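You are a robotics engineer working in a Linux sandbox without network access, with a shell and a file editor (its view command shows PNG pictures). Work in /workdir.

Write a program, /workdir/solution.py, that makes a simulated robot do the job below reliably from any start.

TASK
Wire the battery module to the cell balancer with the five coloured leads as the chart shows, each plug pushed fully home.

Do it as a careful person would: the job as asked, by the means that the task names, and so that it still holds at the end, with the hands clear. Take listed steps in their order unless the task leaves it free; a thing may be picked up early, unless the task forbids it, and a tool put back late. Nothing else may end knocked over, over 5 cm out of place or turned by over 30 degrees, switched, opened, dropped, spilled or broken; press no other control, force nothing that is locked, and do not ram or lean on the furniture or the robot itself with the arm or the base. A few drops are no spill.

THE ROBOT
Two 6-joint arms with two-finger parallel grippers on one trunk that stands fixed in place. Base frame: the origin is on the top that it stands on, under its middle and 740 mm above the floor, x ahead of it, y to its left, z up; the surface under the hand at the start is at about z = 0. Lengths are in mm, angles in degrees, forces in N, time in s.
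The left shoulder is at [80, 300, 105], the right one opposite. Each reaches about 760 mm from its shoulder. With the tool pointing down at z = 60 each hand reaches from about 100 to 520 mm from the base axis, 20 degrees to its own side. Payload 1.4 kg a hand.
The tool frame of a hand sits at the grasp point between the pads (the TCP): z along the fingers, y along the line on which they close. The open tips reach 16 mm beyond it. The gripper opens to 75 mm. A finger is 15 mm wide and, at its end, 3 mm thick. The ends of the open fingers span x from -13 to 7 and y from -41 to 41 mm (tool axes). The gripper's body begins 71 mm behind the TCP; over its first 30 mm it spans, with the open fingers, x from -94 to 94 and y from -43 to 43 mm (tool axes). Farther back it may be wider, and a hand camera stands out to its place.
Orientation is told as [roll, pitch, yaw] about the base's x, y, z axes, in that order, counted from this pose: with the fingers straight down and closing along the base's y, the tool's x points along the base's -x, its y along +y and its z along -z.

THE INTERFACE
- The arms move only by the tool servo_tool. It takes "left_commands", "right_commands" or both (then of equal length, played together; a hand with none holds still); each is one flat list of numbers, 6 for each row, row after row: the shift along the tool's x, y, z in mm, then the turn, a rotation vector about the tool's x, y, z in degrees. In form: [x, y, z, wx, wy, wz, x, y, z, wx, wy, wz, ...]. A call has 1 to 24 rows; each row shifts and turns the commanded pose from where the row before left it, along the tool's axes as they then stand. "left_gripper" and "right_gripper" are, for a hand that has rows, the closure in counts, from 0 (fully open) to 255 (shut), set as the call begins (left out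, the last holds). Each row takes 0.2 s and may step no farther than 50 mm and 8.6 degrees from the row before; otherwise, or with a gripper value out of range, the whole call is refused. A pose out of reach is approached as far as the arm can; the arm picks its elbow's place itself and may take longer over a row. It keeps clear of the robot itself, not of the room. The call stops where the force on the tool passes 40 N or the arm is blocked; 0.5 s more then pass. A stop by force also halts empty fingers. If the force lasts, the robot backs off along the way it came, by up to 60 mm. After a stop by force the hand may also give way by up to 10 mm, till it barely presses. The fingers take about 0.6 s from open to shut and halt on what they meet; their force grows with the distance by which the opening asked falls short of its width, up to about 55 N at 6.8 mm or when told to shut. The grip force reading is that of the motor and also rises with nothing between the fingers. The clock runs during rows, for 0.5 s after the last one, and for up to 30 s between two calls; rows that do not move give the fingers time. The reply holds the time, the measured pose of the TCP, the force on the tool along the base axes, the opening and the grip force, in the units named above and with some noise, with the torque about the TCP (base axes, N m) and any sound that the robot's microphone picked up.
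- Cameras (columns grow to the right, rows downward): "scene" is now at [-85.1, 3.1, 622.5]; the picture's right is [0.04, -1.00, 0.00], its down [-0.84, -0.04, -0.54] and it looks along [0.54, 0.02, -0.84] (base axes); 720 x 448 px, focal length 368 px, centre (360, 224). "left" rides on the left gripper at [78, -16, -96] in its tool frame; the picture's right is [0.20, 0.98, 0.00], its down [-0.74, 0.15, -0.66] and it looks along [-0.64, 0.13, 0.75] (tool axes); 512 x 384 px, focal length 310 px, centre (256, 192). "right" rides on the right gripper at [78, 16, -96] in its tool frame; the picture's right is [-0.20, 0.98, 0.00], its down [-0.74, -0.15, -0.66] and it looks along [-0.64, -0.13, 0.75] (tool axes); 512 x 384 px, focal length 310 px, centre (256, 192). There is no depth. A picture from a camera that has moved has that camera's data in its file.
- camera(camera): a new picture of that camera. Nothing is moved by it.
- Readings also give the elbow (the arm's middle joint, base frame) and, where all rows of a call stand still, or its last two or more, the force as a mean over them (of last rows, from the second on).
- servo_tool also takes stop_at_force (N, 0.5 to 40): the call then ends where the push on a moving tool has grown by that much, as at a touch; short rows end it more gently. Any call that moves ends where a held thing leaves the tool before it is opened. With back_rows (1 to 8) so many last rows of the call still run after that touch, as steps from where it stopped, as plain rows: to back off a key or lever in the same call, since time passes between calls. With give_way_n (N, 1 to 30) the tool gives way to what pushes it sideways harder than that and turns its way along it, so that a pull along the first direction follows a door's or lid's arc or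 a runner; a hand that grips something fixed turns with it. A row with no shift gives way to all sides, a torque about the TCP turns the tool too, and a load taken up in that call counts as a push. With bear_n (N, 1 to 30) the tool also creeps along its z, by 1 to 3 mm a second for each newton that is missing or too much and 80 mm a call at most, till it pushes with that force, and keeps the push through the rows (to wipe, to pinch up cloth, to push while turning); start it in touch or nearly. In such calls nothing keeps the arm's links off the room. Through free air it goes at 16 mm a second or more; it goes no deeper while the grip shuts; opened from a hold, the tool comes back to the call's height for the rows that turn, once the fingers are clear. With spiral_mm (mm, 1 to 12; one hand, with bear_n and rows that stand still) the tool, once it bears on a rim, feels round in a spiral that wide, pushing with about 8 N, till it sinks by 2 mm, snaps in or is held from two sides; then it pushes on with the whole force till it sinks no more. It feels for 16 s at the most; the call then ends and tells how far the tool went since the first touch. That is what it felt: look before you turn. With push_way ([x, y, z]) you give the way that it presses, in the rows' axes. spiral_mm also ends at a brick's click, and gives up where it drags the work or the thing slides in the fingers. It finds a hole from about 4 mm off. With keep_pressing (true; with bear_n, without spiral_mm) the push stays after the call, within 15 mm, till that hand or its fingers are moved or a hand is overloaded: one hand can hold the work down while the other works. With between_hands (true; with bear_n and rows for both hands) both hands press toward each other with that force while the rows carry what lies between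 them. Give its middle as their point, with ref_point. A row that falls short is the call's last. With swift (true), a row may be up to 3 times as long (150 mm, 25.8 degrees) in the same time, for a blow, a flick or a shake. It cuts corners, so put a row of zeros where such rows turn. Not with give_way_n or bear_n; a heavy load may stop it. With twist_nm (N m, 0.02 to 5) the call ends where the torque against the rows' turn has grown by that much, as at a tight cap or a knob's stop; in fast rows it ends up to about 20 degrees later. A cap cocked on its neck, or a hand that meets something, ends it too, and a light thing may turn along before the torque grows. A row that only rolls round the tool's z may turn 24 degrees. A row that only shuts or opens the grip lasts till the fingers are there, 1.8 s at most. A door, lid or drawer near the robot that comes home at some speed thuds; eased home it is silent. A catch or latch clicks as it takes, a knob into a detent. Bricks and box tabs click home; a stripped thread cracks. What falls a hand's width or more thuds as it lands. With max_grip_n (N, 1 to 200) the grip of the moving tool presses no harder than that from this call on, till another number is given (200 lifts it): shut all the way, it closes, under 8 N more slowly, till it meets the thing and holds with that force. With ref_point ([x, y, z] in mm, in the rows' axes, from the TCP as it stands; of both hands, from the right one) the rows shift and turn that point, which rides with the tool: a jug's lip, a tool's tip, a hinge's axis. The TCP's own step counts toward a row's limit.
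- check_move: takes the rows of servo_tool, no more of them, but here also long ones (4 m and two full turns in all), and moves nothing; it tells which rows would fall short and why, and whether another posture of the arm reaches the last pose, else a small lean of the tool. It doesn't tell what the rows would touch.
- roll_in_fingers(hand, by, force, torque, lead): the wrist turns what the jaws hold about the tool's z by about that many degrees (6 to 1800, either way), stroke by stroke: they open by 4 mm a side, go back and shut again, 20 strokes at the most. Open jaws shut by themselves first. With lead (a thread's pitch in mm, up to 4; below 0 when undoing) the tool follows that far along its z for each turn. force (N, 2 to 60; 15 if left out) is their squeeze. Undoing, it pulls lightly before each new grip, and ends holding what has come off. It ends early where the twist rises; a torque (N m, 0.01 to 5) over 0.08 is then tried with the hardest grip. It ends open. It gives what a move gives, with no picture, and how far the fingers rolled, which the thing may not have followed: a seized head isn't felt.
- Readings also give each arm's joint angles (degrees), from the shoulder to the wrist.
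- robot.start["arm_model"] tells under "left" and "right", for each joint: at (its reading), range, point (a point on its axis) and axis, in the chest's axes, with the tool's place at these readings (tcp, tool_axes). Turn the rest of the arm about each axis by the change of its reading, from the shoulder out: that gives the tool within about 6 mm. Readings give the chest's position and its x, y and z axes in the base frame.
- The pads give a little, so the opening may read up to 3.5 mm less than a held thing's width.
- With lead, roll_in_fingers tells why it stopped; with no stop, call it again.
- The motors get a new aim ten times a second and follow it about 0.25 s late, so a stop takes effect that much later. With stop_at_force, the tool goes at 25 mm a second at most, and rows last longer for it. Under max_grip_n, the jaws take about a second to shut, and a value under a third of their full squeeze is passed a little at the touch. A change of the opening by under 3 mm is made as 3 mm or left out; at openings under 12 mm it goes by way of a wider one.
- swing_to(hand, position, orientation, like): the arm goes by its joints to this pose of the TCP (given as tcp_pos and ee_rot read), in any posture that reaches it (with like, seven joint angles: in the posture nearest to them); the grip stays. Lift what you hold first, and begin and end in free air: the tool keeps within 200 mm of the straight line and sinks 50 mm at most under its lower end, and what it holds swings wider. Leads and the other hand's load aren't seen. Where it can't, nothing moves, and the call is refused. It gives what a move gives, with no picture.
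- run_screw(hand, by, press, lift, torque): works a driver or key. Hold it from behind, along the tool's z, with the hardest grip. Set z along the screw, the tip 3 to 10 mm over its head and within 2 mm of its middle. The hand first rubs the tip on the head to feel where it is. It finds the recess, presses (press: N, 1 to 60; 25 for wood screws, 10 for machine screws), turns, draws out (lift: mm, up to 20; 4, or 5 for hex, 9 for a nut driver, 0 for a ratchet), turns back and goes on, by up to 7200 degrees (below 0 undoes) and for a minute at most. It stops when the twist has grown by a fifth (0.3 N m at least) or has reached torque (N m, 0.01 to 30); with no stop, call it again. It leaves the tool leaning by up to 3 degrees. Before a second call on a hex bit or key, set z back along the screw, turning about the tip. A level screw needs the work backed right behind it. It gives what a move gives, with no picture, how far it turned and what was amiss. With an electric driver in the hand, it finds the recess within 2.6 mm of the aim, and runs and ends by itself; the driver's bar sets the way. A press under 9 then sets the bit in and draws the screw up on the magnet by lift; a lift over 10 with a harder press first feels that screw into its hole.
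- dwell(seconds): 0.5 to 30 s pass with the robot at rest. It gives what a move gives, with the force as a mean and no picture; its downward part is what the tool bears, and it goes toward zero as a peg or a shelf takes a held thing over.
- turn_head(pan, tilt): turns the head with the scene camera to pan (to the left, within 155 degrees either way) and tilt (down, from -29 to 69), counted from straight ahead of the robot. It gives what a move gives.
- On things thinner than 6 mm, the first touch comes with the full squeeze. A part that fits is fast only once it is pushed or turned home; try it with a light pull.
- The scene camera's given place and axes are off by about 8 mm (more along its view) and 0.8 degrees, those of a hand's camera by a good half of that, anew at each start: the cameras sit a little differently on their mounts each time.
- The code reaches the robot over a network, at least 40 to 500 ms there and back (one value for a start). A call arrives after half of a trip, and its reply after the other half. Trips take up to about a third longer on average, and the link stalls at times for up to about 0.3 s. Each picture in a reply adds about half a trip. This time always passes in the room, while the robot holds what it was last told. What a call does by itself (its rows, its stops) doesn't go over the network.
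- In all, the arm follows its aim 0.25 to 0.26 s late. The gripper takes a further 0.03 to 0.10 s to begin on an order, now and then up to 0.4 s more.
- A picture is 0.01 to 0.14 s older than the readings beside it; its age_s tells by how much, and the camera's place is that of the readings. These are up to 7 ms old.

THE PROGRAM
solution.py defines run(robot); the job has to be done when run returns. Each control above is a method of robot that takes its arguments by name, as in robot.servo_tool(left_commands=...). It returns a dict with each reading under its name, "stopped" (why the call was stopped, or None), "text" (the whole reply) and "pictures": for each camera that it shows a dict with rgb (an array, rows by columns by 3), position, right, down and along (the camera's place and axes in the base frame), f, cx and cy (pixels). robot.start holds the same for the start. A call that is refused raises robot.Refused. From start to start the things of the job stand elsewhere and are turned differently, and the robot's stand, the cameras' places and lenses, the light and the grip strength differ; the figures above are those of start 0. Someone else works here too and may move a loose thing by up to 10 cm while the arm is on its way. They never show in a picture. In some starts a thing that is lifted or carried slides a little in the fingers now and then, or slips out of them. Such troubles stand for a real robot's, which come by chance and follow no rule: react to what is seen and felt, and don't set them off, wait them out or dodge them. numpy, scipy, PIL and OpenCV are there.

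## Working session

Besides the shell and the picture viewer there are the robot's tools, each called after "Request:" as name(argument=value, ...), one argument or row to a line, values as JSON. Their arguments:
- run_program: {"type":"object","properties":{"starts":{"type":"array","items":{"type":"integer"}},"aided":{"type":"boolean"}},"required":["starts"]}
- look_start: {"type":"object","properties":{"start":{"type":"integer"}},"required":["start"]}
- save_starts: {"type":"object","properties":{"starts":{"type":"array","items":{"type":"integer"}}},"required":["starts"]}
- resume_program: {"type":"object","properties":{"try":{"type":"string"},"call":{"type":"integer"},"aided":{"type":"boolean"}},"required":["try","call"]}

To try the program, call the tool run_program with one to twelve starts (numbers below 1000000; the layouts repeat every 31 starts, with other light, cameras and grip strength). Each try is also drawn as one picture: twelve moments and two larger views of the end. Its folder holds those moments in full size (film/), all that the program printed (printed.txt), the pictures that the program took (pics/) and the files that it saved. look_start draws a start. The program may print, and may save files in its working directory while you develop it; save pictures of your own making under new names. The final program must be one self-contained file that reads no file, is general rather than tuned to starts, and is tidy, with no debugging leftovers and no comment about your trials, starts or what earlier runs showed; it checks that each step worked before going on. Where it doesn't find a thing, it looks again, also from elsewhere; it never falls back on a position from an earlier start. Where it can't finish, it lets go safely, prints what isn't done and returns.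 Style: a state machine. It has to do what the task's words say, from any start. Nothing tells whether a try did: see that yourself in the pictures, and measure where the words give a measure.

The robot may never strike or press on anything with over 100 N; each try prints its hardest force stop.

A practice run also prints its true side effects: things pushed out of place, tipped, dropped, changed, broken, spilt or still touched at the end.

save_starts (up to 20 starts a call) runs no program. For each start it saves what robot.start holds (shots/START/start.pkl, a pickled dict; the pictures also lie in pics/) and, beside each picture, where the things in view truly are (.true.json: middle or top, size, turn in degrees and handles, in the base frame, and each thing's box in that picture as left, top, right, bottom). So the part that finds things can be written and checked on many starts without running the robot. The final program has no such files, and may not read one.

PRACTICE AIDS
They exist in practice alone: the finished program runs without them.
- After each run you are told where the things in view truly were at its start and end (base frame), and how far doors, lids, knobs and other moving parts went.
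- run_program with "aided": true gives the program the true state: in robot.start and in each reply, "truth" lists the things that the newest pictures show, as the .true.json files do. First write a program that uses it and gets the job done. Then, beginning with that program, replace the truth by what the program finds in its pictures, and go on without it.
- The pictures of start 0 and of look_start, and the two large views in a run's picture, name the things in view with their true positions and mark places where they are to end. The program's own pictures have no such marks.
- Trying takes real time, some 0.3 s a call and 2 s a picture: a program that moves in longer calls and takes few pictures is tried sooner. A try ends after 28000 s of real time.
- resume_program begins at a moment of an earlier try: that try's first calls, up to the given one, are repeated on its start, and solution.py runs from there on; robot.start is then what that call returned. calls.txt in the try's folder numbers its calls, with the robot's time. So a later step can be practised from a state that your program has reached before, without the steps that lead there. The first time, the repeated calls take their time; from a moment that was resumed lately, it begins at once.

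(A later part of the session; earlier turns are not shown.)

View /workdir/tmp/layouts.png

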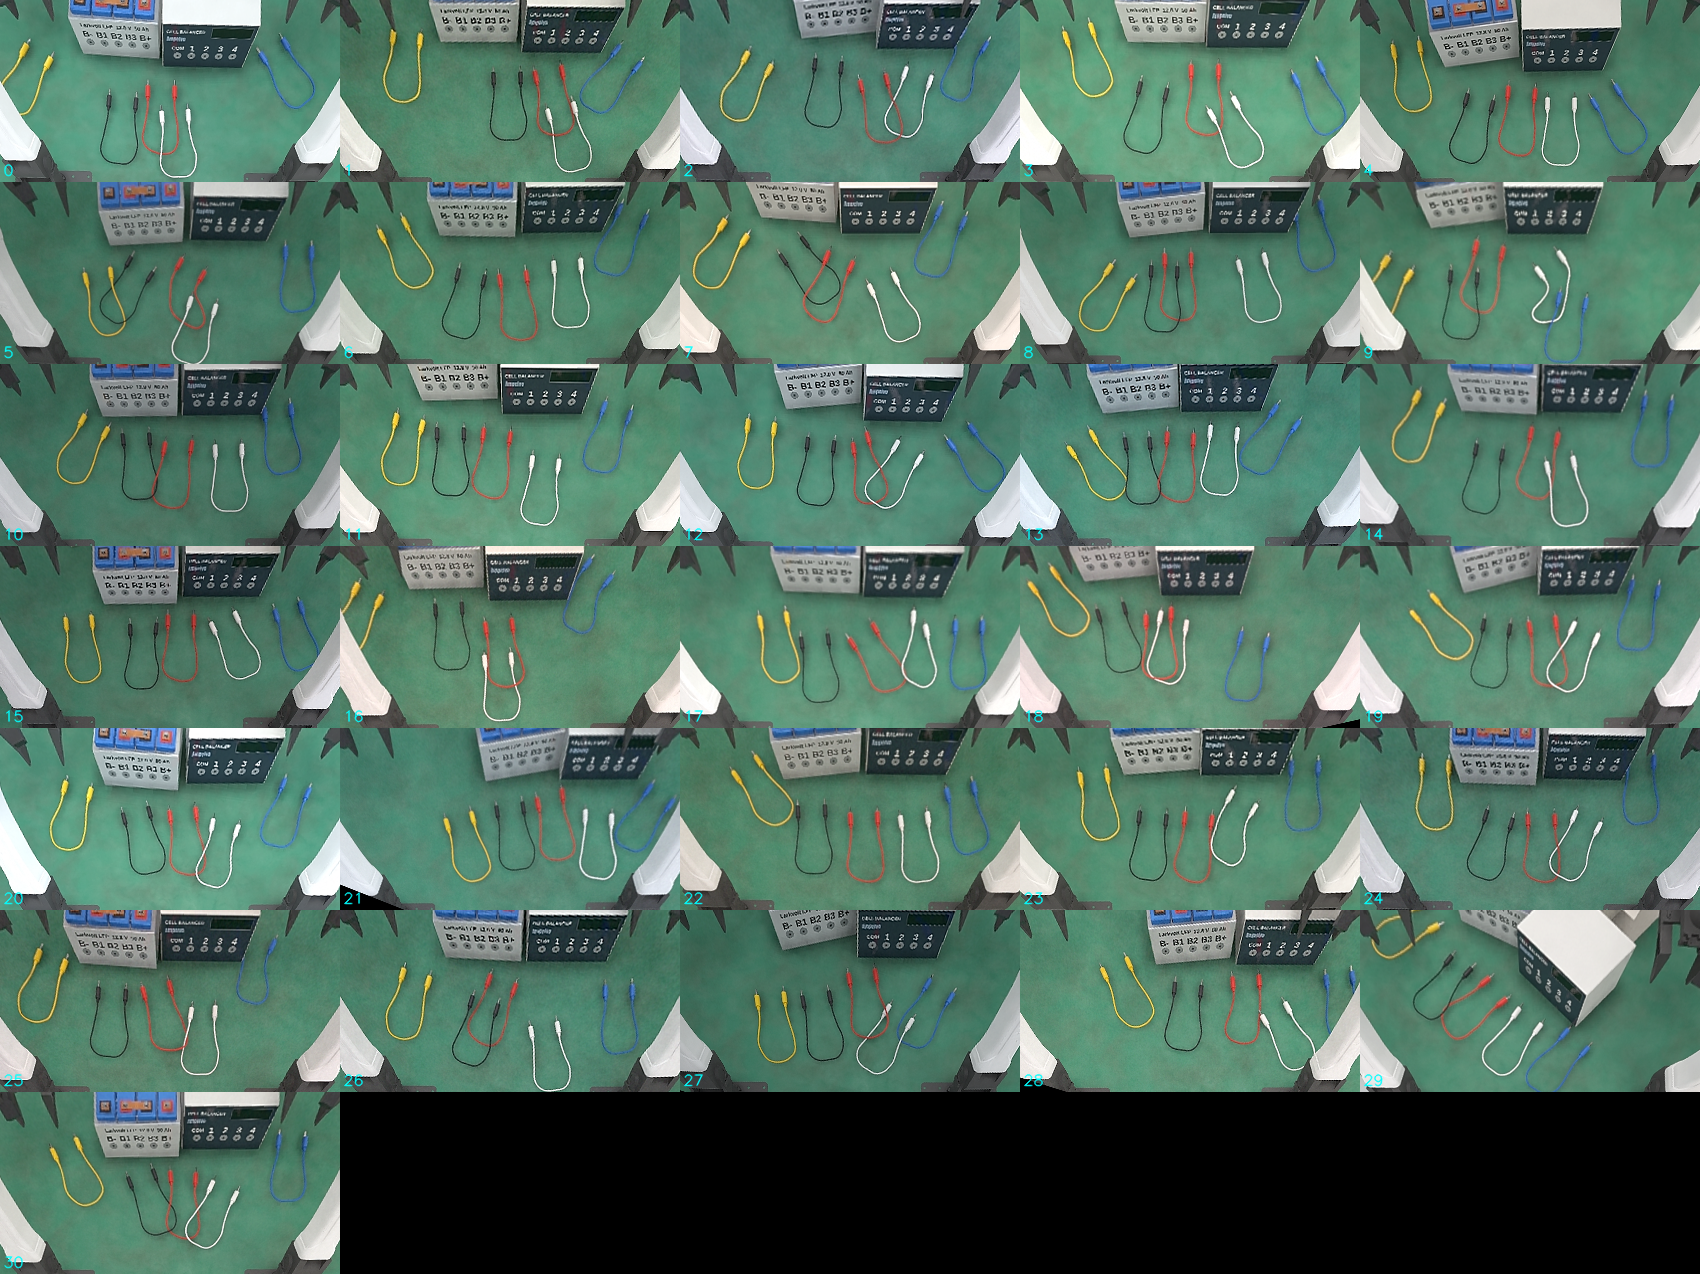

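```bash
cd /workdir && wc -l src/*.py && cat src/a_geometry.py
```

```text
  222 src/a_geometry.py
  402 src/b_sight.py
  182 src/c_world.py
  250 src/d_motion.py
  688 src/e_job.py
 1744 total
"""Wire a battery module to a cell balancer with five banana leads, as the chart shows.

The program has four layers:
  geometry  shapes of the things, of the hands and of the arms,
  sight     one Gaussian belief about cameras, arms and things, fitted to edges in the pictures,
  motion    paths, fine moves and pushes for arms whose joints are soft and have friction,
  job       a state machine that takes the plugs one by one and pushes each home.

Lengths are in mm, angles in radians, forces in N. A pose is a 4 x 4 matrix. The frame of a plug
lies in the front of its barrel with x along the pin, that of a socket in its mouth with x inward,
that of a box under the middle of its front face with x inward.
"""
import contextlib
import copy
import functools
import itertools
import math
from collections import namedtuple

import cv2
import numpy as np
from numpy import radians
from numpy.linalg import inv, norm
from scipy.linalg import null_space
from scipy.optimize import nnls
from scipy.sparse.csgraph import dijkstra
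from scipy.spatial.distance import cdist
from scipy.spatial.transform import Rotation

# ---------------------------------------------------------------- geometry

X, Y, Z = np.eye(3)
HANDS = ("left", "right")
COLOURS = ("black", "red", "white", "yellow", "blue")
ROWS = range(len(COLOURS))

Box = namedtuple("Box", "width depth face_top top light_face socket_names")
BOXES = {
    "module": Box(198.2, 135, 98, 114, True, ("B-", "B1", "B2", "B3", "B+")),
    "balancer": Box(204.5, 150, 122.7, 122.7, False, ("COM", "1", "2", "3", "4")),
}
FOOT, SOCKET_HEIGHT, SOCKET_PITCH, DISC_RADIUS, HOLE_RADIUS = 1.9, 40, 34, 9.35, 2.2
PIN, BARREL, BOOT, PLUG_RADIUS, LEAD_SPAN = 18, 28, 9, 6, 270

FINGER_TIP = np.array([7.3, 0, 13.5])
FINGER_SLANT = -0.082
FINGER_STATIONS = np.array([0, 4, 10, 18, 26, 34, 42, 50, 58, 85])
FINGER_THICKNESS = np.array([2.2, 2.7, 3.4, 4.3, 5.0, 6.9, 9.7, 12.3, 14.9, 40])
FINGER_BREADTH = np.array([14.1, 18.2, 24.4, 30.9, 37.1, 43.3, 49.6, 55.9, 62.2, 85])
CAMERA_MIDDLE, CAMERA_HALF = np.array([93, 16, -108]), 12
BODY, WRIST = ((-94, -43, -101), (20, 43, -57)), ((-40, -40, -200), (40, 40, -110))
GRIP_PLACE = -16
POSTS, POST_RADII = np.array([(10, 0), (60, 300), (60, -300)]), np.array([36, 66, 66])
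ARM_PLATE, HEAD_PLATE = Box(234, 114, 22, 22, False, ()), Box(110, 110, 40, 40, False, ())
PLATES = ((ARM_PLATE, (3, 300)), (ARM_PLATE, (3, -300)), (HEAD_PLATE, (-45, 0)))


def turn(vector):
    return cv2.Rodrigues(np.asarray(vector, float))[0]


def turn_of(matrix):
    return cv2.Rodrigues(np.ascontiguousarray(matrix))[0].ravel()


def pose(position=(0, 0, 0), rotation=np.eye(3)):
    result = np.eye(4)
    result[:3, :3], result[:3, 3] = rotation, position
    return result


def nudge(six):
    return pose(six[:3], turn(six[3:]))


def upright(x, y, heading, z=0):
    return pose((x, y, z), turn(heading * Z))


def heading_of(frame):
    return np.arctan2(frame[1, 0], frame[0, 0])


def apply(frame, points):
    return np.asarray(points) @ frame[:3, :3].T + frame[:3, 3]


def shifted(frame, vector):
    return pose(frame[:3, 3] + vector, frame[:3, :3])


def distance(a, b):
    return norm(a[:3, 3] - b[:3, 3])


def rolled(angle):
    return pose(rotation=turn(angle * X))


def grid(*axes):
    return np.stack(np.meshgrid(*axes, indexing="ij"), -1).reshape(-1, len(axes)).astype(float)


def tool_attitude(pitch):
    """Fingers down and closing along y, then swung forward by the pitch."""
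    return turn(-pitch * Y) @ np.diag([-1.0, 1, -1])


def socket_in_box(row):
    return pose((0, (2 - row) * SOCKET_PITCH, SOCKET_HEIGHT))


def box_bounds(box):
    return np.array([0, -box.width / 2, 0]), np.array([box.depth, box.width / 2, box.top])


def box_gap(box, frame, points):
    """Distance of each point from a box, negative inside it."""
    low, high = box_bounds(box)
    local = apply(inv(frame), points)
    beyond = np.maximum(low - local, local - high)
    return norm(np.maximum(beyond, 0), axis=-1) + np.minimum(beyond.max(-1), 0)


def hidden_by_box(box, frame, eye, points, margin=0):
    low, high = box_bounds(box)
    start = apply(inv(frame), eye)
    ray = apply(inv(frame), points) - start + 1e-9
    a, b = (low - margin - start) / ray, (high + margin - start) / ray
    enter, leave = np.minimum(a, b).max(-1), np.maximum(a, b).min(-1)
    return (enter < leave) & (enter < 1) & (leave > 0)


def on_finger(points):
    """From a finger's own axes, which start at its tip, to the tool frame."""
    return np.asarray(points, float) @ turn(FINGER_SLANT * Y).T + FINGER_TIP


def finger_points(width, side, breadth=FINGER_BREADTH, thickness=FINGER_THICKNESS):
    """Points on one finger in the tool frame, by station from the tip on."""
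    return on_finger([[(-share * b, side * (width / 2 + t * (1 - 0.5 * share) * outer), -a)
                       for share in np.linspace(0, 1, 6) for outer in (0, 1)]
                      for a, t, b in zip(FINGER_STATIONS, thickness, breadth)])


def shell_points(low, high, step=9):
    """Points all over the outside of a block."""
    points = grid(*[np.linspace(a, b, int((b - a) / step) + 2) for a, b in zip(low, high)])
    return points[((points == low) | (points == high)).any(1)]


def plug_points(front=PIN):
    return grid((front, -BARREL - BOOT), (-PLUG_RADIUS, PLUG_RADIUS), (-PLUG_RADIUS, PLUG_RADIUS))


def grip_on_plug(pitch, lean=0.0, width=2 * PLUG_RADIUS):
    """The tool in the frame of a lying plug: the fingertips beside the barrel and down on the table."""
    attitude, up = turn(lean * X) @ tool_attitude(pitch), turn(lean * X) @ Z
    tips = np.vstack([finger_points(width, side)[0] for side in (-1, 1)]) @ attitude.T
    return pose((GRIP_PLACE - tips[:, 0].mean()) * X - (PLUG_RADIUS + tips[:, 2].min()) / up[2] * up, attitude)


@functools.cache
def hand_points(hand, width):
    """Points on the outside of a hand, in its tool frame."""
    hull = (FINGER_BREADTH[0] + 1.27 * np.minimum(FINGER_STATIONS, 70), FINGER_THICKNESS[0] + 0.22 * FINGER_STATIONS)
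    fingers = [finger_points(width, side, *hull).reshape(-1, 3) for side in (-1, 1)]
    camera = CAMERA_MIDDLE * (1, -1 if hand == "left" else 1, 1)
    return np.vstack([*fingers, shell_points(camera - CAMERA_HALF, camera + CAMERA_HALF), shell_points(*BODY), shell_points(*WRIST, 16)])


class Chain:
    """Kinematics of one six-joint arm."""
    JOINTS = [0, 1, 3, 4, 5, 6]
    TURN_WEIGHT = np.array([1, 1, 1, 200, 200, 200.0])

    def __init__(self, start, hand):
        model, chest = start["arm_model"][hand], np.array(start["chest position"])
        self.rest = radians(model["at"])[self.JOINTS]
        self.limits = radians(model["range"])[self.JOINTS]
        self.points = np.array(model["point"])[self.JOINTS] + chest
        axes = np.array(model["axis"], float)[self.JOINTS]
        self.axes = axes / norm(axes, axis=1, keepdims=True)
        self.tool = pose(model["tcp"] + chest, Rotation.from_matrix(np.transpose(model["tool_axes"])).as_matrix())

    def links(self, q):
        """The tool's pose, and a point and the axis of each joint."""
        rotation, shift = np.eye(3), np.zeros(3)
        points, axes = np.empty((6, 3)), np.empty((6, 3))
        for i in range(6):
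            points[i], axes[i] = rotation @ self.points[i] + shift, rotation @ self.axes[i]
            rotation = rotation @ turn(self.axes[i] * (q[i] - self.rest[i]))
            shift = points[i] - rotation @ self.points[i]
        return pose(shift, rotation) @ self.tool, points, axes

    def forward(self, q):
        return self.links(q)[0]

    def jacobian(self, q, point=(0, 0, 0)):
        tool, points, axes = self.links(q)
        return np.vstack([np.cross(axes, apply(tool, point) - points).T, axes.T])

    def solve(self, target, seed=None, margin=0.0, offset=0.0):
        """Joint angles which, with the offset added, give a pose of the tool; None if it is out of reach."""
        if seed is None:
            wrist = apply(target, (0, 0, -180)) - self.points[0]
            bearing = np.arctan2(wrist[1], wrist[0])
            twist = np.arctan2(target[0, 1], target[1, 1]) + bearing
            seed = [-bearing, 0.3, 1.9, 0.7, np.pi / 2, np.angle(np.exp(1j * twist))]
        low, high = self.limits[:, 0] + margin, self.limits[:, 1] - margin
        q = np.clip(seed, low, high)
        for _ in range(25):
            tool = self.forward(q + offset)
            error = np.r_[target[:3, 3] - tool[:3, 3], turn_of(target[:3, :3] @ tool[:3, :3].T)] * self.TURN_WEIGHT
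            if norm(error) < 0.03:
                return q
            jacobian = self.jacobian(q + offset) * self.TURN_WEIGHT[:, None]
            step = np.linalg.solve(jacobian.T @ jacobian + 25 * np.eye(6), jacobian.T @ error)
            q = np.clip(q + step * min(1, 0.5 / np.abs(step).max()), low, high)
        return None
```

```bash
cd /workdir && cat src/e_job.py | head -520
```

```text
# ---------------------------------------------------------------- job

PITCH, STEEP_PITCH, FLAT_PITCH = radians([45, 10, 53])
PICK_WIDTH, RELEASE_WIDTH, DRAW_WIDTH, HELD_WIDTH = 23, 19, 36, 10.8
CARRY_HEIGHT, SHED_HEIGHT, STANDOFF = 75, 170, 16
PICK_LEANS, PUSH_LEANS = radians([0, 6, -6, 12, -12]), radians([0, 15, -15, 30, -30, 42, -42])
DRAW_PITCHES, DRAW_YAWS = radians([10, 28, 44]), radians([0, 25, -25, 50, -50])
ENOUGH_FORCE = 32
# Poses from which to look at a lying plug: the tool's pitch in degrees, and how far back and up from the grip.
GLANCES = ((25, 25, 60), (25, 50, 70), (35, 30, 55), (25, 25, 100), (44, 35, 45), (25, 25, 130), (35, 0, 110))
# Aims for the pin, aside and up from the middle of the hole.
ENTRY_TRIALS = ((0, 0.3), (0, 0.3), (0, 2.2), (0, -1.6), (1.8, 1.2), (-1.8, -0.6), (0, 4.4), (0, -4),
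                (-1.8, 1.2), (1.8, -0.6), (0, 6.6), (0, -6.4))
# Forces with which to feel for the hole. A pin that is in sinks by GIVE between them; one on the rim reads DEPTH_ON_RIM.
PROBES, GIVE, DEPTH_ON_RIM, SURELY_IN = (4, 10), 3.5, 1, 9
# Pushes along the socket, aside and up.
PUSHES = ((15, 0, 0), (20, 0, 0), (24, 0, 0), (27, 0, 0), (30, 0, 0), (32, 0, 0), (5, 0, 0), (31, 0, -3), (31, 3, 0), (31, -3, 0), (31, 0, 3))
MOST_FELT = 36
# A plug that stands out by less than the first gap is home, by less than the second it is past its snap.
HOME_GAP, SNAP_GAP = 0.7, 2.5

# A plug on the table, the top view that shows it, and whether it is seen itself or only the cable that leads to it.
Loose = namedtuple("Loose", "colour place top seen", defaults=[True])
# Plugging: take the plug that lies at `place` with this grip, and push it into a box with the hand leaning.
Plugging = namedtuple("Plugging", "cost colour place hand box lean pitch grip glance")
# Pressing: take a new hold of a plug that sticks in its socket, and push it home.
Pressing = namedtuple("Pressing", "cost colour place hand box lean pitch")
# Drawing: take hold of a lead at `place`, and lay that part of it down at `goal`. The grips are those at either end.
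Drawing = namedtuple("Drawing", "cost colour place hand goal grips")


def cheapest(tasks):
    return min(tasks, key=lambda task: task.cost, default=None)


@functools.cache
def held(pitch):
    """A plug in the tool frame."""
    return inv(grip_on_plug(pitch)) @ pose(-1.7 * Z)


def boot_of(plug):
    return apply(plug, -(BARREL + BOOT) * X)


class Planner:
    """Works out which plug to take next, with which hand and how."""

    def __init__(self, world, arms, rows):
        self.world, self.arms, self.rows = world, arms, rows
        self.stuck, self.failed_holds, self.failed_pushes = [], [], []

    def open_boxes(self, colour):
        return [name for name in BOXES if self.rows[colour] not in self.world.seated[name]]

    def plugged_boxes(self, colour):
        return [name for name in BOXES if name not in self.open_boxes(colour)]

    def socket(self, colour, box):
        return self.world.socket(box, self.rows[colour])

    def failures_at(self, colour, place):
        return [task for task in self.failed_holds if task.colour == colour and distance(task.place, place) < 15]

    def failures_in(self, colour, box):
        return [task for task in self.failed_pushes if (task.colour, task.box) == (colour, box)]

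    def penalty(self, hand, colour, place):
        return sum(300 + 300 * (task.hand == hand) for task in self.failures_at(colour, place))

    def aside(self, frame):
        return apply(inv(self.world.box("balancer")), frame[:3, 3])[1]

    def likeliest(self, colour, sightings):
        """The loose plugs of a colour among sightings from several pictures; those that can never be taken count for less."""
        rated = [(sighting.merit - 0.1 * len(self.failures_at(colour, sighting.frame)), sighting.frame, top) for sighting, top in sightings]
        kept = []
        for merit, place, top in sorted(rated, key=lambda entry: -entry[0]):
            if merit > 0.42 and all(distance(place, plug.place) > 22 for plug in kept):
                kept.append(Loose(colour, place, top))
        return kept[:len(self.open_boxes(colour))]

    def hidden_end(self, colour, lead, top):
        """Where a plug that isn't seen has to be, found by following the cable from the other end; None if that can't be done."""
        starts = [boot_of(plug.place) for plug in lead] + [top.shown_at(boot_of(self.socket(colour, box))) for box in self.plugged_boxes(colour)]
        cable = top.follow_cable(colour, starts[0] if starts else top.points[top.layer(colour) == top.layer(colour).max()][0])
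        return Loose(colour, cable[-1][1] @ upright(-BARREL - BOOT, 0, np.pi), top, False) if cable else None

    # ---- the order of work

    def overhang(self, colour, boxes):
        """Points of a lead that hang over the table when it is plugged into one box or both."""
        knots = [apply(self.socket(colour, box), -np.outer(lengths, X)) for box, lengths in zip(boxes, ((37, 147), (147, 37)))]
        if len(boxes) == 1:
            return np.linspace(*knots[0], 15)
        share = np.linspace(0, 1, 40)[:, None]
        return sum(math.comb(3, k) * share ** k * (1 - share) ** (3 - k) * knot for k, knot in enumerate(np.vstack(knots)))

    def cover(self, colour, boxes, plug):
        """How much a plugged lead is in the way of taking a plug: 1 if it hangs over the plug, less over the cable behind it."""
        if not boxes:
            return 0
        along = np.arange(-160, PIN + 1, 6)
        offsets = self.overhang(colour, boxes)[:, None] - apply(plug, grid(along, 0, 0))
        return (ramp(norm(offsets[..., :2], axis=-1), 30, 10) * np.interp(along, (-70, -40), (0.3, 1))).max()

    def cover_now(self, colour, plug):
        return sum(self.cover(other, self.plugged_boxes(other), plug) for other in COLOURS if other != colour)

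    def upset(self, plug, box, other):
        """How much plugging one end of a lead upsets its other end, by passing over it, hanging over it or dragging it along."""
        socket = self.socket(plug.colour, box)
        passes_over = (self.aside(other.place) - self.aside(plug.place)) * (self.aside(other.place) - self.aside(socket)) < 0
        swapped = (self.aside(other.place) > self.aside(plug.place)) == (self.aside(socket) > BOXES["balancer"].width / 2)
        return (0.5 * passes_over + 0.1 * swapped + 0.5 * self.cover(plug.colour, (box,), other.place)
                + 0.5 * ramp(distance(other.place, socket), 200, 350))

    def ordered(self, plugs, efforts):
        """Pairs of a plug's number and a box, first those after which the rest of the job is easiest."""
        @functools.cache
        def cover(number, colour, boxes):
            return self.cover(colour, boxes, plugs[number].place)

        @functools.cache
        def upset(number, box, other):
            return self.upset(plugs[number], box, plugs[other])

        def moves(left, done):
            return [(number, box) for number in left for box in BOXES if (plugs[number].colour, box) not in done]

        def cost(number, box, left, done):
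            colour, left = plugs[number].colour, left - {number}
            others = {other: tuple(name for name in BOXES if (other, name) in done) for other in COLOURS if other != colour}
            return (efforts[number, box] + min(1.5, sum(cover(number, *lead) for lead in others.items()))
                    + 0.15 * sum(len(boxes) == 1 for boxes in others.values())
                    + sum(upset(number, box, other) for other in left if plugs[other].colour == colour)
                    + least_cost(left, done | {(colour, box)}))

        @functools.cache
        def least_cost(left, done):
            return min((cost(*move, left, done) for move in moves(left, done)), default=0)

        state = frozenset(range(len(plugs))), frozenset((colour, box) for colour in COLOURS for box in self.plugged_boxes(colour))
        return sorted(moves(*state), key=lambda move: cost(*move, *state))

    def tasks(self, plugs):
        """Things to do with the loose plugs, the best first. A lead of which an end lies badly has that end drawn clear first."""
        pushes = {(colour, box): self.easiest_pushes(colour, box) for colour in COLOURS for box in self.open_boxes(colour)}
        pluggings = {(number, box): self.plugging(plug, box, pushes[plug.colour, box])
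                     for number, plug in enumerate(plugs) for box in self.open_boxes(plug.colour)}

        @functools.cache
        def drawing(number):
            plug = plugs[number]
            boxes = self.open_boxes(plug.colour)
            if len(self.failures_at(plug.colour, plug.place)) < 2 and any(pluggings[number, box] for box in boxes):
                return None
            return self.drawing(plug, {hand for box in boxes for hand in pushes[plug.colour, box]})

        yield from (drawing(number) for number, plug in enumerate(plugs) if not plug.seen)
        for number, box in self.ordered(plugs, {move: task.cost / 500 if task else 3 for move, task in pluggings.items()}):
            yield from (drawing(end) for end, plug in enumerate(plugs) if plug.colour == plugs[number].colour)
            if pluggings[number, box] and pluggings[number, box].cost < 2000:
                yield pluggings[number, box]
        yield cheapest(filter(None, pluggings.values()))

    # ---- ways to do it

    def ways_to_push(self, arm, colour, box, pitches):
        """The leans and pitches in which a hand can plug a socket, each with its effort; a leaning wrist can push harder."""
        socket, failed = self.socket(colour, box), [task for task in self.failures_in(colour, box) if task.hand == arm.hand]
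        for lean, pitch in itertools.product(PUSH_LEANS, pitches):
            home = socket @ rolled(lean) @ inv(held(pitch))
            postures = (arm.reaches(shifted(home, rise * Z - back * socket[:3, 0]), RELEASE_WIDTH, 4.5)
                        for back, rise in ((0, 0), (PIN + STANDOFF, 0), (PIN + STANDOFF, CARRY_HEIGHT - SOCKET_HEIGHT)))
            postures = list(itertools.takewhile(lambda q: q is not None, postures))
            if len(postures) == 3:
                weakness = max(ENOUGH_FORCE - arm.strength(postures[0], socket[:3, 0], held(pitch)[:3, 3]), 0)
                penalty = sum(60 + 200 * ((task.lean, task.pitch) == (lean, pitch)) for task in failed)
                yield 15 * weakness + 40 * abs(lean) + 100 * (pitch - PITCH) + penalty, lean, pitch

    def easiest_pushes(self, colour, box, pitches=(PITCH,)):
        return {hand: push for hand, arm in self.arms.items() if (push := min(self.ways_to_push(arm, colour, box, pitches), default=None))}

    @staticmethod
    def way_to_take(arm, plug):
        """A grip on a lying plug and a posture from which to look at it first, or None."""
        grips = (grip_on_plug(PITCH, lean, PICK_WIDTH) for lean in PICK_LEANS)
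        grip = next((grip for grip in grips if all(arm.reaches(shifted(plug @ grip, rise * Z), PICK_WIDTH) is not None for rise in (0, 26))), None)
        for pitch, back, rise in GLANCES if grip is not None else ():
            glance = arm.reaches(shifted(plug @ pose(-back * X) @ grip_on_plug(radians(pitch)), rise * Z), PICK_WIDTH, 10)
            if glance is not None:
                return grip, glance
        return None

    def plugging(self, plug, box, pushes):
        middle = (plug.place[1, 3] + self.socket(plug.colour, box)[1, 3]) / 2
        return cheapest(Plugging(effort - 0.1 * self.arms[hand].side * middle + self.penalty(hand, plug.colour, plug.place),
                                 plug.colour, plug.place, hand, box, lean, pitch, *way)
                        for hand, (effort, lean, pitch) in pushes.items()
                        if plug.seen and (way := self.way_to_take(self.arms[hand], plug.place)))

    def pressing(self, colour, box):
        return cheapest(Pressing(effort, colour, self.socket(colour, box), hand, box, lean, pitch)
                        for hand, (effort, lean, pitch) in self.easiest_pushes(colour, box, (PITCH, FLAT_PITCH)).items())

    def within_span(self, colour, point, span):
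        return all(norm(boot_of(self.socket(colour, box)) - point) < span for box in self.plugged_boxes(colour))

    def open_places(self, plug, hands):
        """Places before the boxes where a plug could be laid down and taken up again, the best first."""
        places = [self.world.box("balancer") @ upright(-back, np.clip(self.aside(plug.place), -190, 400) + shift, heading, PLUG_RADIUS)
                  for back in (60, 95, 130, 165) for shift in range(-160, 161, 40) for heading in radians([0, 30, -30])]

        def cost(place):
            turned = norm(turn_of(place[:3, :3].T @ plug.place[:3, :3]))
            clutter = plug.top.clutter(apply(place, grid(range(-60, 20, 5), range(-20, 21, 5), 0)))
            cramped = ramp(min(box_gap(BOXES[name], frame, place[:3, 3]) for name, frame in self.world.boxes().items()), 110, 50)
            return distance(place, plug.place) + 40 * turned + 500 * clutter + 80 * cramped + 400 * self.cover_now(plug.colour, place)

        for place in sorted(places, key=cost):
            if (self.within_span(plug.colour, boot_of(place), LEAD_SPAN - 50) and distance(place, plug.place) > 45
                    and any(self.way_to_take(self.arms[hand], place) for hand in hands)):
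                yield place

    def holds(self, plug):
        """Where a lead can be held near a plug, with the length of cable between the two and what speaks against it."""
        holds = [(0, plug.place @ pose(GRIP_PLACE * X))] * plug.seen + plug.top.follow_cable(plug.colour, boot_of(plug.place))[:8]
        for length, hold in holds:
            crowd = plug.top.clutter(apply(hold, grid(range(-12, 13, 4), (-18, -14, -10, 10, 14, 18), 0)))
            yield 1.2 * length + 500 * crowd + 200 * self.cover_now(plug.colour, hold @ pose(20 * X)), length, hold

    def drawing(self, plug, hands):
        """The best way to move a plug to an open place, by its barrel or by its cable; None if there is none."""
        places = list(itertools.islice(self.open_places(plug, hands), 10))
        starts = [(cost + self.penalty(hand, plug.colour, hold) - 0.2 * arm.side * hold[1, 3] + 60 * pitch + 80 * abs(yaw),
                   length, hold, arm, pitch, flip, yaw)
                  for cost, length, hold in self.holds(plug) for hand, arm in self.arms.items()
                  for pitch in DRAW_PITCHES for flip in (0, np.pi) for yaw in DRAW_YAWS]
        best = Drawing(1700, *[None] * 5)
        for cost, length, hold, arm, pitch, flip, yaw in sorted(starts, key=lambda start: start[0]):
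            grips = {angle: upright(0, 0, flip + angle) @ pose(-GRIP_PLACE * X) @ grip_on_plug(pitch) for angle in DRAW_YAWS}
            q = arm.reaches(hold @ grips[yaw], DRAW_WIDTH, 8) if cost < best.cost else None
            for (rank, place), last_yaw in itertools.product(enumerate(places), DRAW_YAWS) if q is not None else ():
                goal = place @ pose((GRIP_PLACE if length == 0 else -min(BARREL + BOOT + length, 90)) * X)
                pushed = max((goal - hold)[:3, 3] @ hold[:3, 0], 0) * ramp(length, 10, 40)
                total = cost + 15 * rank + 150 * abs(last_yaw) + 4 * pushed
                if total < best.cost and distance(goal, hold) > 40 and self.within_span(plug.colour, goal[:3, 3], LEAD_SPAN - length):
                    end = arm.reaches(goal @ grips[last_yaw], DRAW_WIDTH, 8)
                    if end is not None and np.abs(end - q).max() < radians(170):
                        best = Drawing(total, plug.colour, hold, arm.hand, goal, (grips[yaw], grips[last_yaw]))
        return best if best.hand else None


class Job:
    """The state machine. Each state does one step, checks it, and returns the next state."""
    MOST_SETBACKS = 40

    def __init__(self, robot):
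        self.robot, self.world = robot, World(robot)
        self.arms = {hand: Arm(self.world, hand) for hand in HANDS}
        self.planner, self.task, self.top, self.trouble = None, None, None, None
        self.setbacks, self.has_shed, self.at_socket = 0, False, False

    def run(self):
        state = self.clear_view
        while state:
            try:
                state = state()
            except (Setback, self.robot.Refused) as trouble:
                print(f"{state.__name__}: {trouble}")
                self.trouble, self.setbacks = trouble, self.setbacks + 1
                state = self.recover if self.setbacks < self.MOST_SETBACKS + 4 else self.give_up
        self.report()

    @property
    def arm(self):
        return self.arms[self.task.hand]

    def socket(self):
        return self.planner.socket(self.task.colour, self.task.box)

    def report(self):
        missing = [(colour, name) for colour in COLOURS for name in (self.planner.open_boxes(colour) if self.planner else BOXES)]
        missing += self.planner.stuck if self.planner else []
        print("Not done: " + ", ".join(f"{colour} lead to the {name}" for colour, name in missing) if missing else "All ten plugs are home.")

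    def turn_head(self, pan, tilt):
        self.world.readings = self.robot.turn_head(pan=pan, tilt=tilt)

    def look(self, hand):
        """A picture from a hand, and the boxes that should be in it but are not."""
        view = self.world.hand_view(hand)
        return view, [name for name in BOXES if self.world.fit_box(view, name) is False]

    def go_and_look(self, hand, target):
        """Look from a pose; None if the hand can't get there."""
        arm = self.arms[hand]
        q = arm.reaches(target, PICK_WIDTH, 12)
        path = None if q is None else arm.route(q, PICK_WIDTH)
        if path is None:
            return None
        arm.follow(path, closure_for(PICK_WIDTH))
        view, _ = self.look(hand)
        return view

    def park(self, hand):
        arm = self.arms[hand]
        if np.abs(arm.joints() - arm.parked()).max() > radians(5):
            arm.travel(arm.parked())

    # ---- getting ready

    def clear_view(self):
        for hand, arm in self.arms.items():
            x, y, _ = arm.tool()[:3, 3]
            raised = arm.solve(pose((x - 60, y, 165), tool_attitude(radians(25))))
            arm.follow(arm.path([raised, arm.parked()]))
            self.world.fit_fingers(hand)
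        return self.study_bench

    def study_bench(self):
        for pan, tilt in ((0, 38), (-15, 34), (15, 42), (0, 28)):
            self.turn_head(pan, tilt)
            view = self.world.scene_view()
            if all([self.world.find_box(view, name) for name in ("balancer", "module")]):
                rows = read_chart(view, self.world.box("balancer"))
                if rows:
                    self.planner = Planner(self.world, self.arms, rows)
                    self.turn_head(0, 57)
                    return self.calibrate_hands
        print("The boxes or the chart could not be made out.")
        return None

    def look_at_box(self, hand, name, pitch):
        """A picture of a box and the table before it, or None."""
        views = (self.go_and_look(hand, self.world.box(name) @ pose((-back, 0, 100), tool_attitude(pitch))) for back in (110, 70))
        return next(filter(None, views), None)

    def calibrate_hands(self):
        for hand, name in zip(HANDS, BOXES):
            self.look_at_box(hand, name, radians(35))
            self.park(hand)
        return self.survey

    # ---- choosing the next plug

    def views_of_table(self):
        """Top views of the table, each with the least merit of a sighting in it: from the head, the hands, the head turned aside."""
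        world = self.world
        view = world.scene_view()
        world.fit_box(view, "balancer")
        if not world.find_box(view, "module"):
            raise Setback("the module isn't in sight")
        self.top = TopView(view, world.boxes(), (60, -560), (700, 560))
        yield self.top, 0.5
        for pan in (35, -35):
            self.turn_head(pan, 57)
            view = world.scene_view()
            self.turn_head(0, 57)
            yield TopView(view, world.boxes(), (0, -700), (750, 700)), 0.6
        for hand, name in zip(HANDS, BOXES):
            view, middle = self.look_at_box(hand, name, STEEP_PITCH), world.box(name)[:2, 3]
            top = view and TopView(view, world.boxes(), middle - 200, middle + 200)
            self.park(hand)
            if top:
                yield top, 0.75

    def loose_plugs(self):
        planner = self.planner
        sightings = {colour: [] for colour in COLOURS if planner.open_boxes(colour)}
        for top, least_merit in self.views_of_table():
            for colour in sightings:
                sightings[colour] += [(sighting, top) for sighting in top.plugs(colour) if sighting.merit > least_merit]
            leads = {colour: planner.likeliest(colour, seen) for colour, seen in sightings.items()}
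            short = [colour for colour, lead in leads.items() if len(lead) < len(planner.open_boxes(colour))]
            if not short:
                break
        hidden = [planner.hidden_end(colour, leads[colour], self.top) for colour in short]
        return list(filter(None, itertools.chain(*leads.values(), hidden)))

    def survey(self):
        planner, self.task, self.has_shed, self.at_socket = self.planner, None, False, False
        if self.setbacks >= self.MOST_SETBACKS:
            return self.give_up
        if not planner.stuck and not any(map(planner.open_boxes, COLOURS)):
            return self.inspect
        plugs = self.loose_plugs()
        pressings = (planner.pressing(colour, box) for colour, box in planner.stuck if len(planner.failures_in(colour, box)) < 8)
        self.task = next(filter(None, itertools.chain(pressings, planner.tasks(plugs))), None)
        if not self.task:
            raise Setback("no plug can be taken")
        return {Plugging: self.approach, Pressing: self.regrip, Drawing: self.draw_clear}[type(self.task)]

    def draw_clear(self):
        arm, task = self.arm, self.task
        start, end = task.place @ task.grips[0], task.goal @ task.grips[1]
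        arm.travel(arm.near(shifted(start, 45 * Z), arm.solve(start)), DRAW_WIDTH)
        arm.run_up(shifted(start, 20 * Z), -Z, FINGER_TIP)
        for rise in (8, -5):
            arm.creep(FINGER_TIP, shifted(start, rise * Z))
        arm.grip(SHUT)
        if arm.width() < 1:
            raise Setback("the fingers don't have the lead")
        rise = 110 if self.planner.cover_now(task.colour, task.place) > 0.15 else 18
        last = arm.solve(end)
        stops = [arm.near(arm.raised(start, rise)), arm.near(arm.raised(shifted(end, rise / 3 * task.goal[:3, 0]), rise, last), last)]
        try:
            arm.tug(arm.path(stops + [arm.near(shifted(end, 2 * Z), last)]))
        except HeldBack:
            arm.travel(arm.near(shifted(start, 15 * Z)))
            raise
        self.planner.failed_holds.append(task)
        self.setbacks += 1
        return self.withdraw

    # ---- taking it

    def approach(self):
        arm, world, task = self.arm, self.world, self.task
        arm.travel(task.glance, PICK_WIDTH)
        view, missed = self.look(arm.hand)
        if missed and not self.planner.failures_at(task.colour, task.place):
            raise Setback(f"the {missed[0]} isn't where it was seen")
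        top = TopView(view, world.boxes(), task.place[:2, 3] - 110, task.place[:2, 3] + 110)
        near = [sighting.frame for sighting in top.plugs(task.colour)
                if np.all(np.abs(apply(inv(task.place), sighting.frame[:3, 3])) < (32, 20, 1)) and sighting.frame[:3, 0] @ task.place[:3, 0] > 0.8]
        if not near:
            raise Setback("the plug isn't where it was seen")
        world.expect_plug(task.colour, near[0], World.LYING)
        if not world.fit_loose_plug(view, 0.4):
            raise Setback("the plug's outline isn't clear")
        return self.grasp

    def grasp(self):
        arm, world = self.arm, self.world

        def at_plug(rise):
            plug = world.plug()
            return shifted(upright(*plug[:2, 3], heading_of(plug), PLUG_RADIUS) @ self.task.grip, rise * Z)

        arm.run_up(at_plug(26), -Z, FINGER_TIP)
        view = world.hand_view(arm.hand)
        world.insist(lambda least_hits: world.fit_loose_plug(view, least_hits), "plug", World.NUDGED)
        for rise in (14, 3, -4):
            arm.creep(FINGER_TIP, at_plug(rise))
        self.close_on_plug()
        return self.lift

    def close_on_plug(self):
        along = (inv(self.arm.tool() @ held(self.task.pitch)) @ self.world.plug())[0, 3]
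        self.arm.grip(SHUT)
        self.check_hold()
        self.world.expect_plug(self.task.colour, held(self.task.pitch) @ pose(along * X), World.HELD, self.arm.hand)

    def check_hold(self):
        if abs(self.arm.width() - HELD_WIDTH) > 1.2:
            raise Setback("the fingers don't have the barrel")

    def lift(self):
        """Raise the plug; if a lead hangs over it, draw it back first, so that its pin doesn't hook that lead."""
        arm, world = self.arm, self.world
        plug, low = arm.tool() @ world.plug(), shifted(arm.tool(), 6 * Z)
        cover = self.planner.cover_now(self.task.colour, plug)
        backs = [shifted(low, -length * plug[:3, 0]) for length in (42, 30, 20) if cover > 0.5] + [shifted(low, 15 * Z - 12 * plug[:3, 0])]
        back = next((back for back in backs if arm.reaches(back, HELD_WIDTH, 4) is not None), shifted(low, 15 * Z))
        raised = arm.solve(arm.raised(back, CARRY_HEIGHT - (back @ world.plug())[2, 3]), arm.joints())
        arm.follow(arm.path([arm.near(back), self.task.glance if raised is None else raised]))
        return self.shed if cover > 0.15 else self.carry

    def shed(self):
        """Lift the plug high with its pin pointing up, so that other leads slide off its boot."""
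        arm, self.has_shed = self.arm, True
        plug = arm.tool() @ self.world.plug()
        for tilt in radians([35, 25, 12, 0, -15]):
            tool = plug @ pose(rotation=turn(-tilt * Y)) @ inv(self.world.plug())
            q = arm.solve(arm.raised(tool, SHED_HEIGHT - plug[2, 3]), arm.joints())
            if q is not None and all(arm.clearance(step, HELD_WIDTH) > 4 for step in arm.path([q])):
                arm.tug(arm.path([q]))
                break
        return self.carry

    def carry(self):
        self.arm.travel(self.arm.solve(self.tool_at(-STANDOFF - 4, 0, CARRY_HEIGHT - SOCKET_HEIGHT)))
        self.look_at_socket()
        return self.enter

    # ---- plugging it in

    def tool_at(self, depth, aside=0.0, up=0.0):
        """The tool's pose with the pin's tip this deep in the socket."""
        return self.socket() @ pose((depth - PIN, aside, up)) @ rolled(self.task.lean) @ inv(self.world.plug())

    def pin(self):
        """The pin's tip in the tool frame."""
        return apply(self.world.plug(), PIN * X)

    def tip(self):
        """The pin's tip in the socket's frame."""
        return apply(inv(self.socket()) @ self.arm.tool(), self.pin())

    def push(self, depth, force, aside=0.0, up=0.0):
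        return self.arm.push(self.tool_at(depth, aside, up), self.socket()[:3, :3] @ force, self.world.plug()[:3, 3])

    def look_at_socket(self):
        world, box = self.world, self.task.box
        self.check_hold()
        view = world.hand_view(self.arm.hand)
        if not world.insist(lambda least_hits: world.fit_box(view, box, least_hits), box, World.BOX_SHOVED):
            raise Setback("the socket isn't where it was seen")
        slip = inv(held(self.task.pitch)) @ world.plug()
        if abs(slip[0, 3]) > 8 or abs(slip[2, 0]) > 0.2:
            raise Setback("the plug has slipped in the fingers")

    def enter(self):
        arm = self.arm
        arm.heard_snap, self.at_socket = False, True
        for aim in ENTRY_TRIALS:
            arm.run_up(self.tool_at(-STANDOFF, *aim), self.socket()[:3, 0], self.pin())
            for depth in (-9, -4):
```

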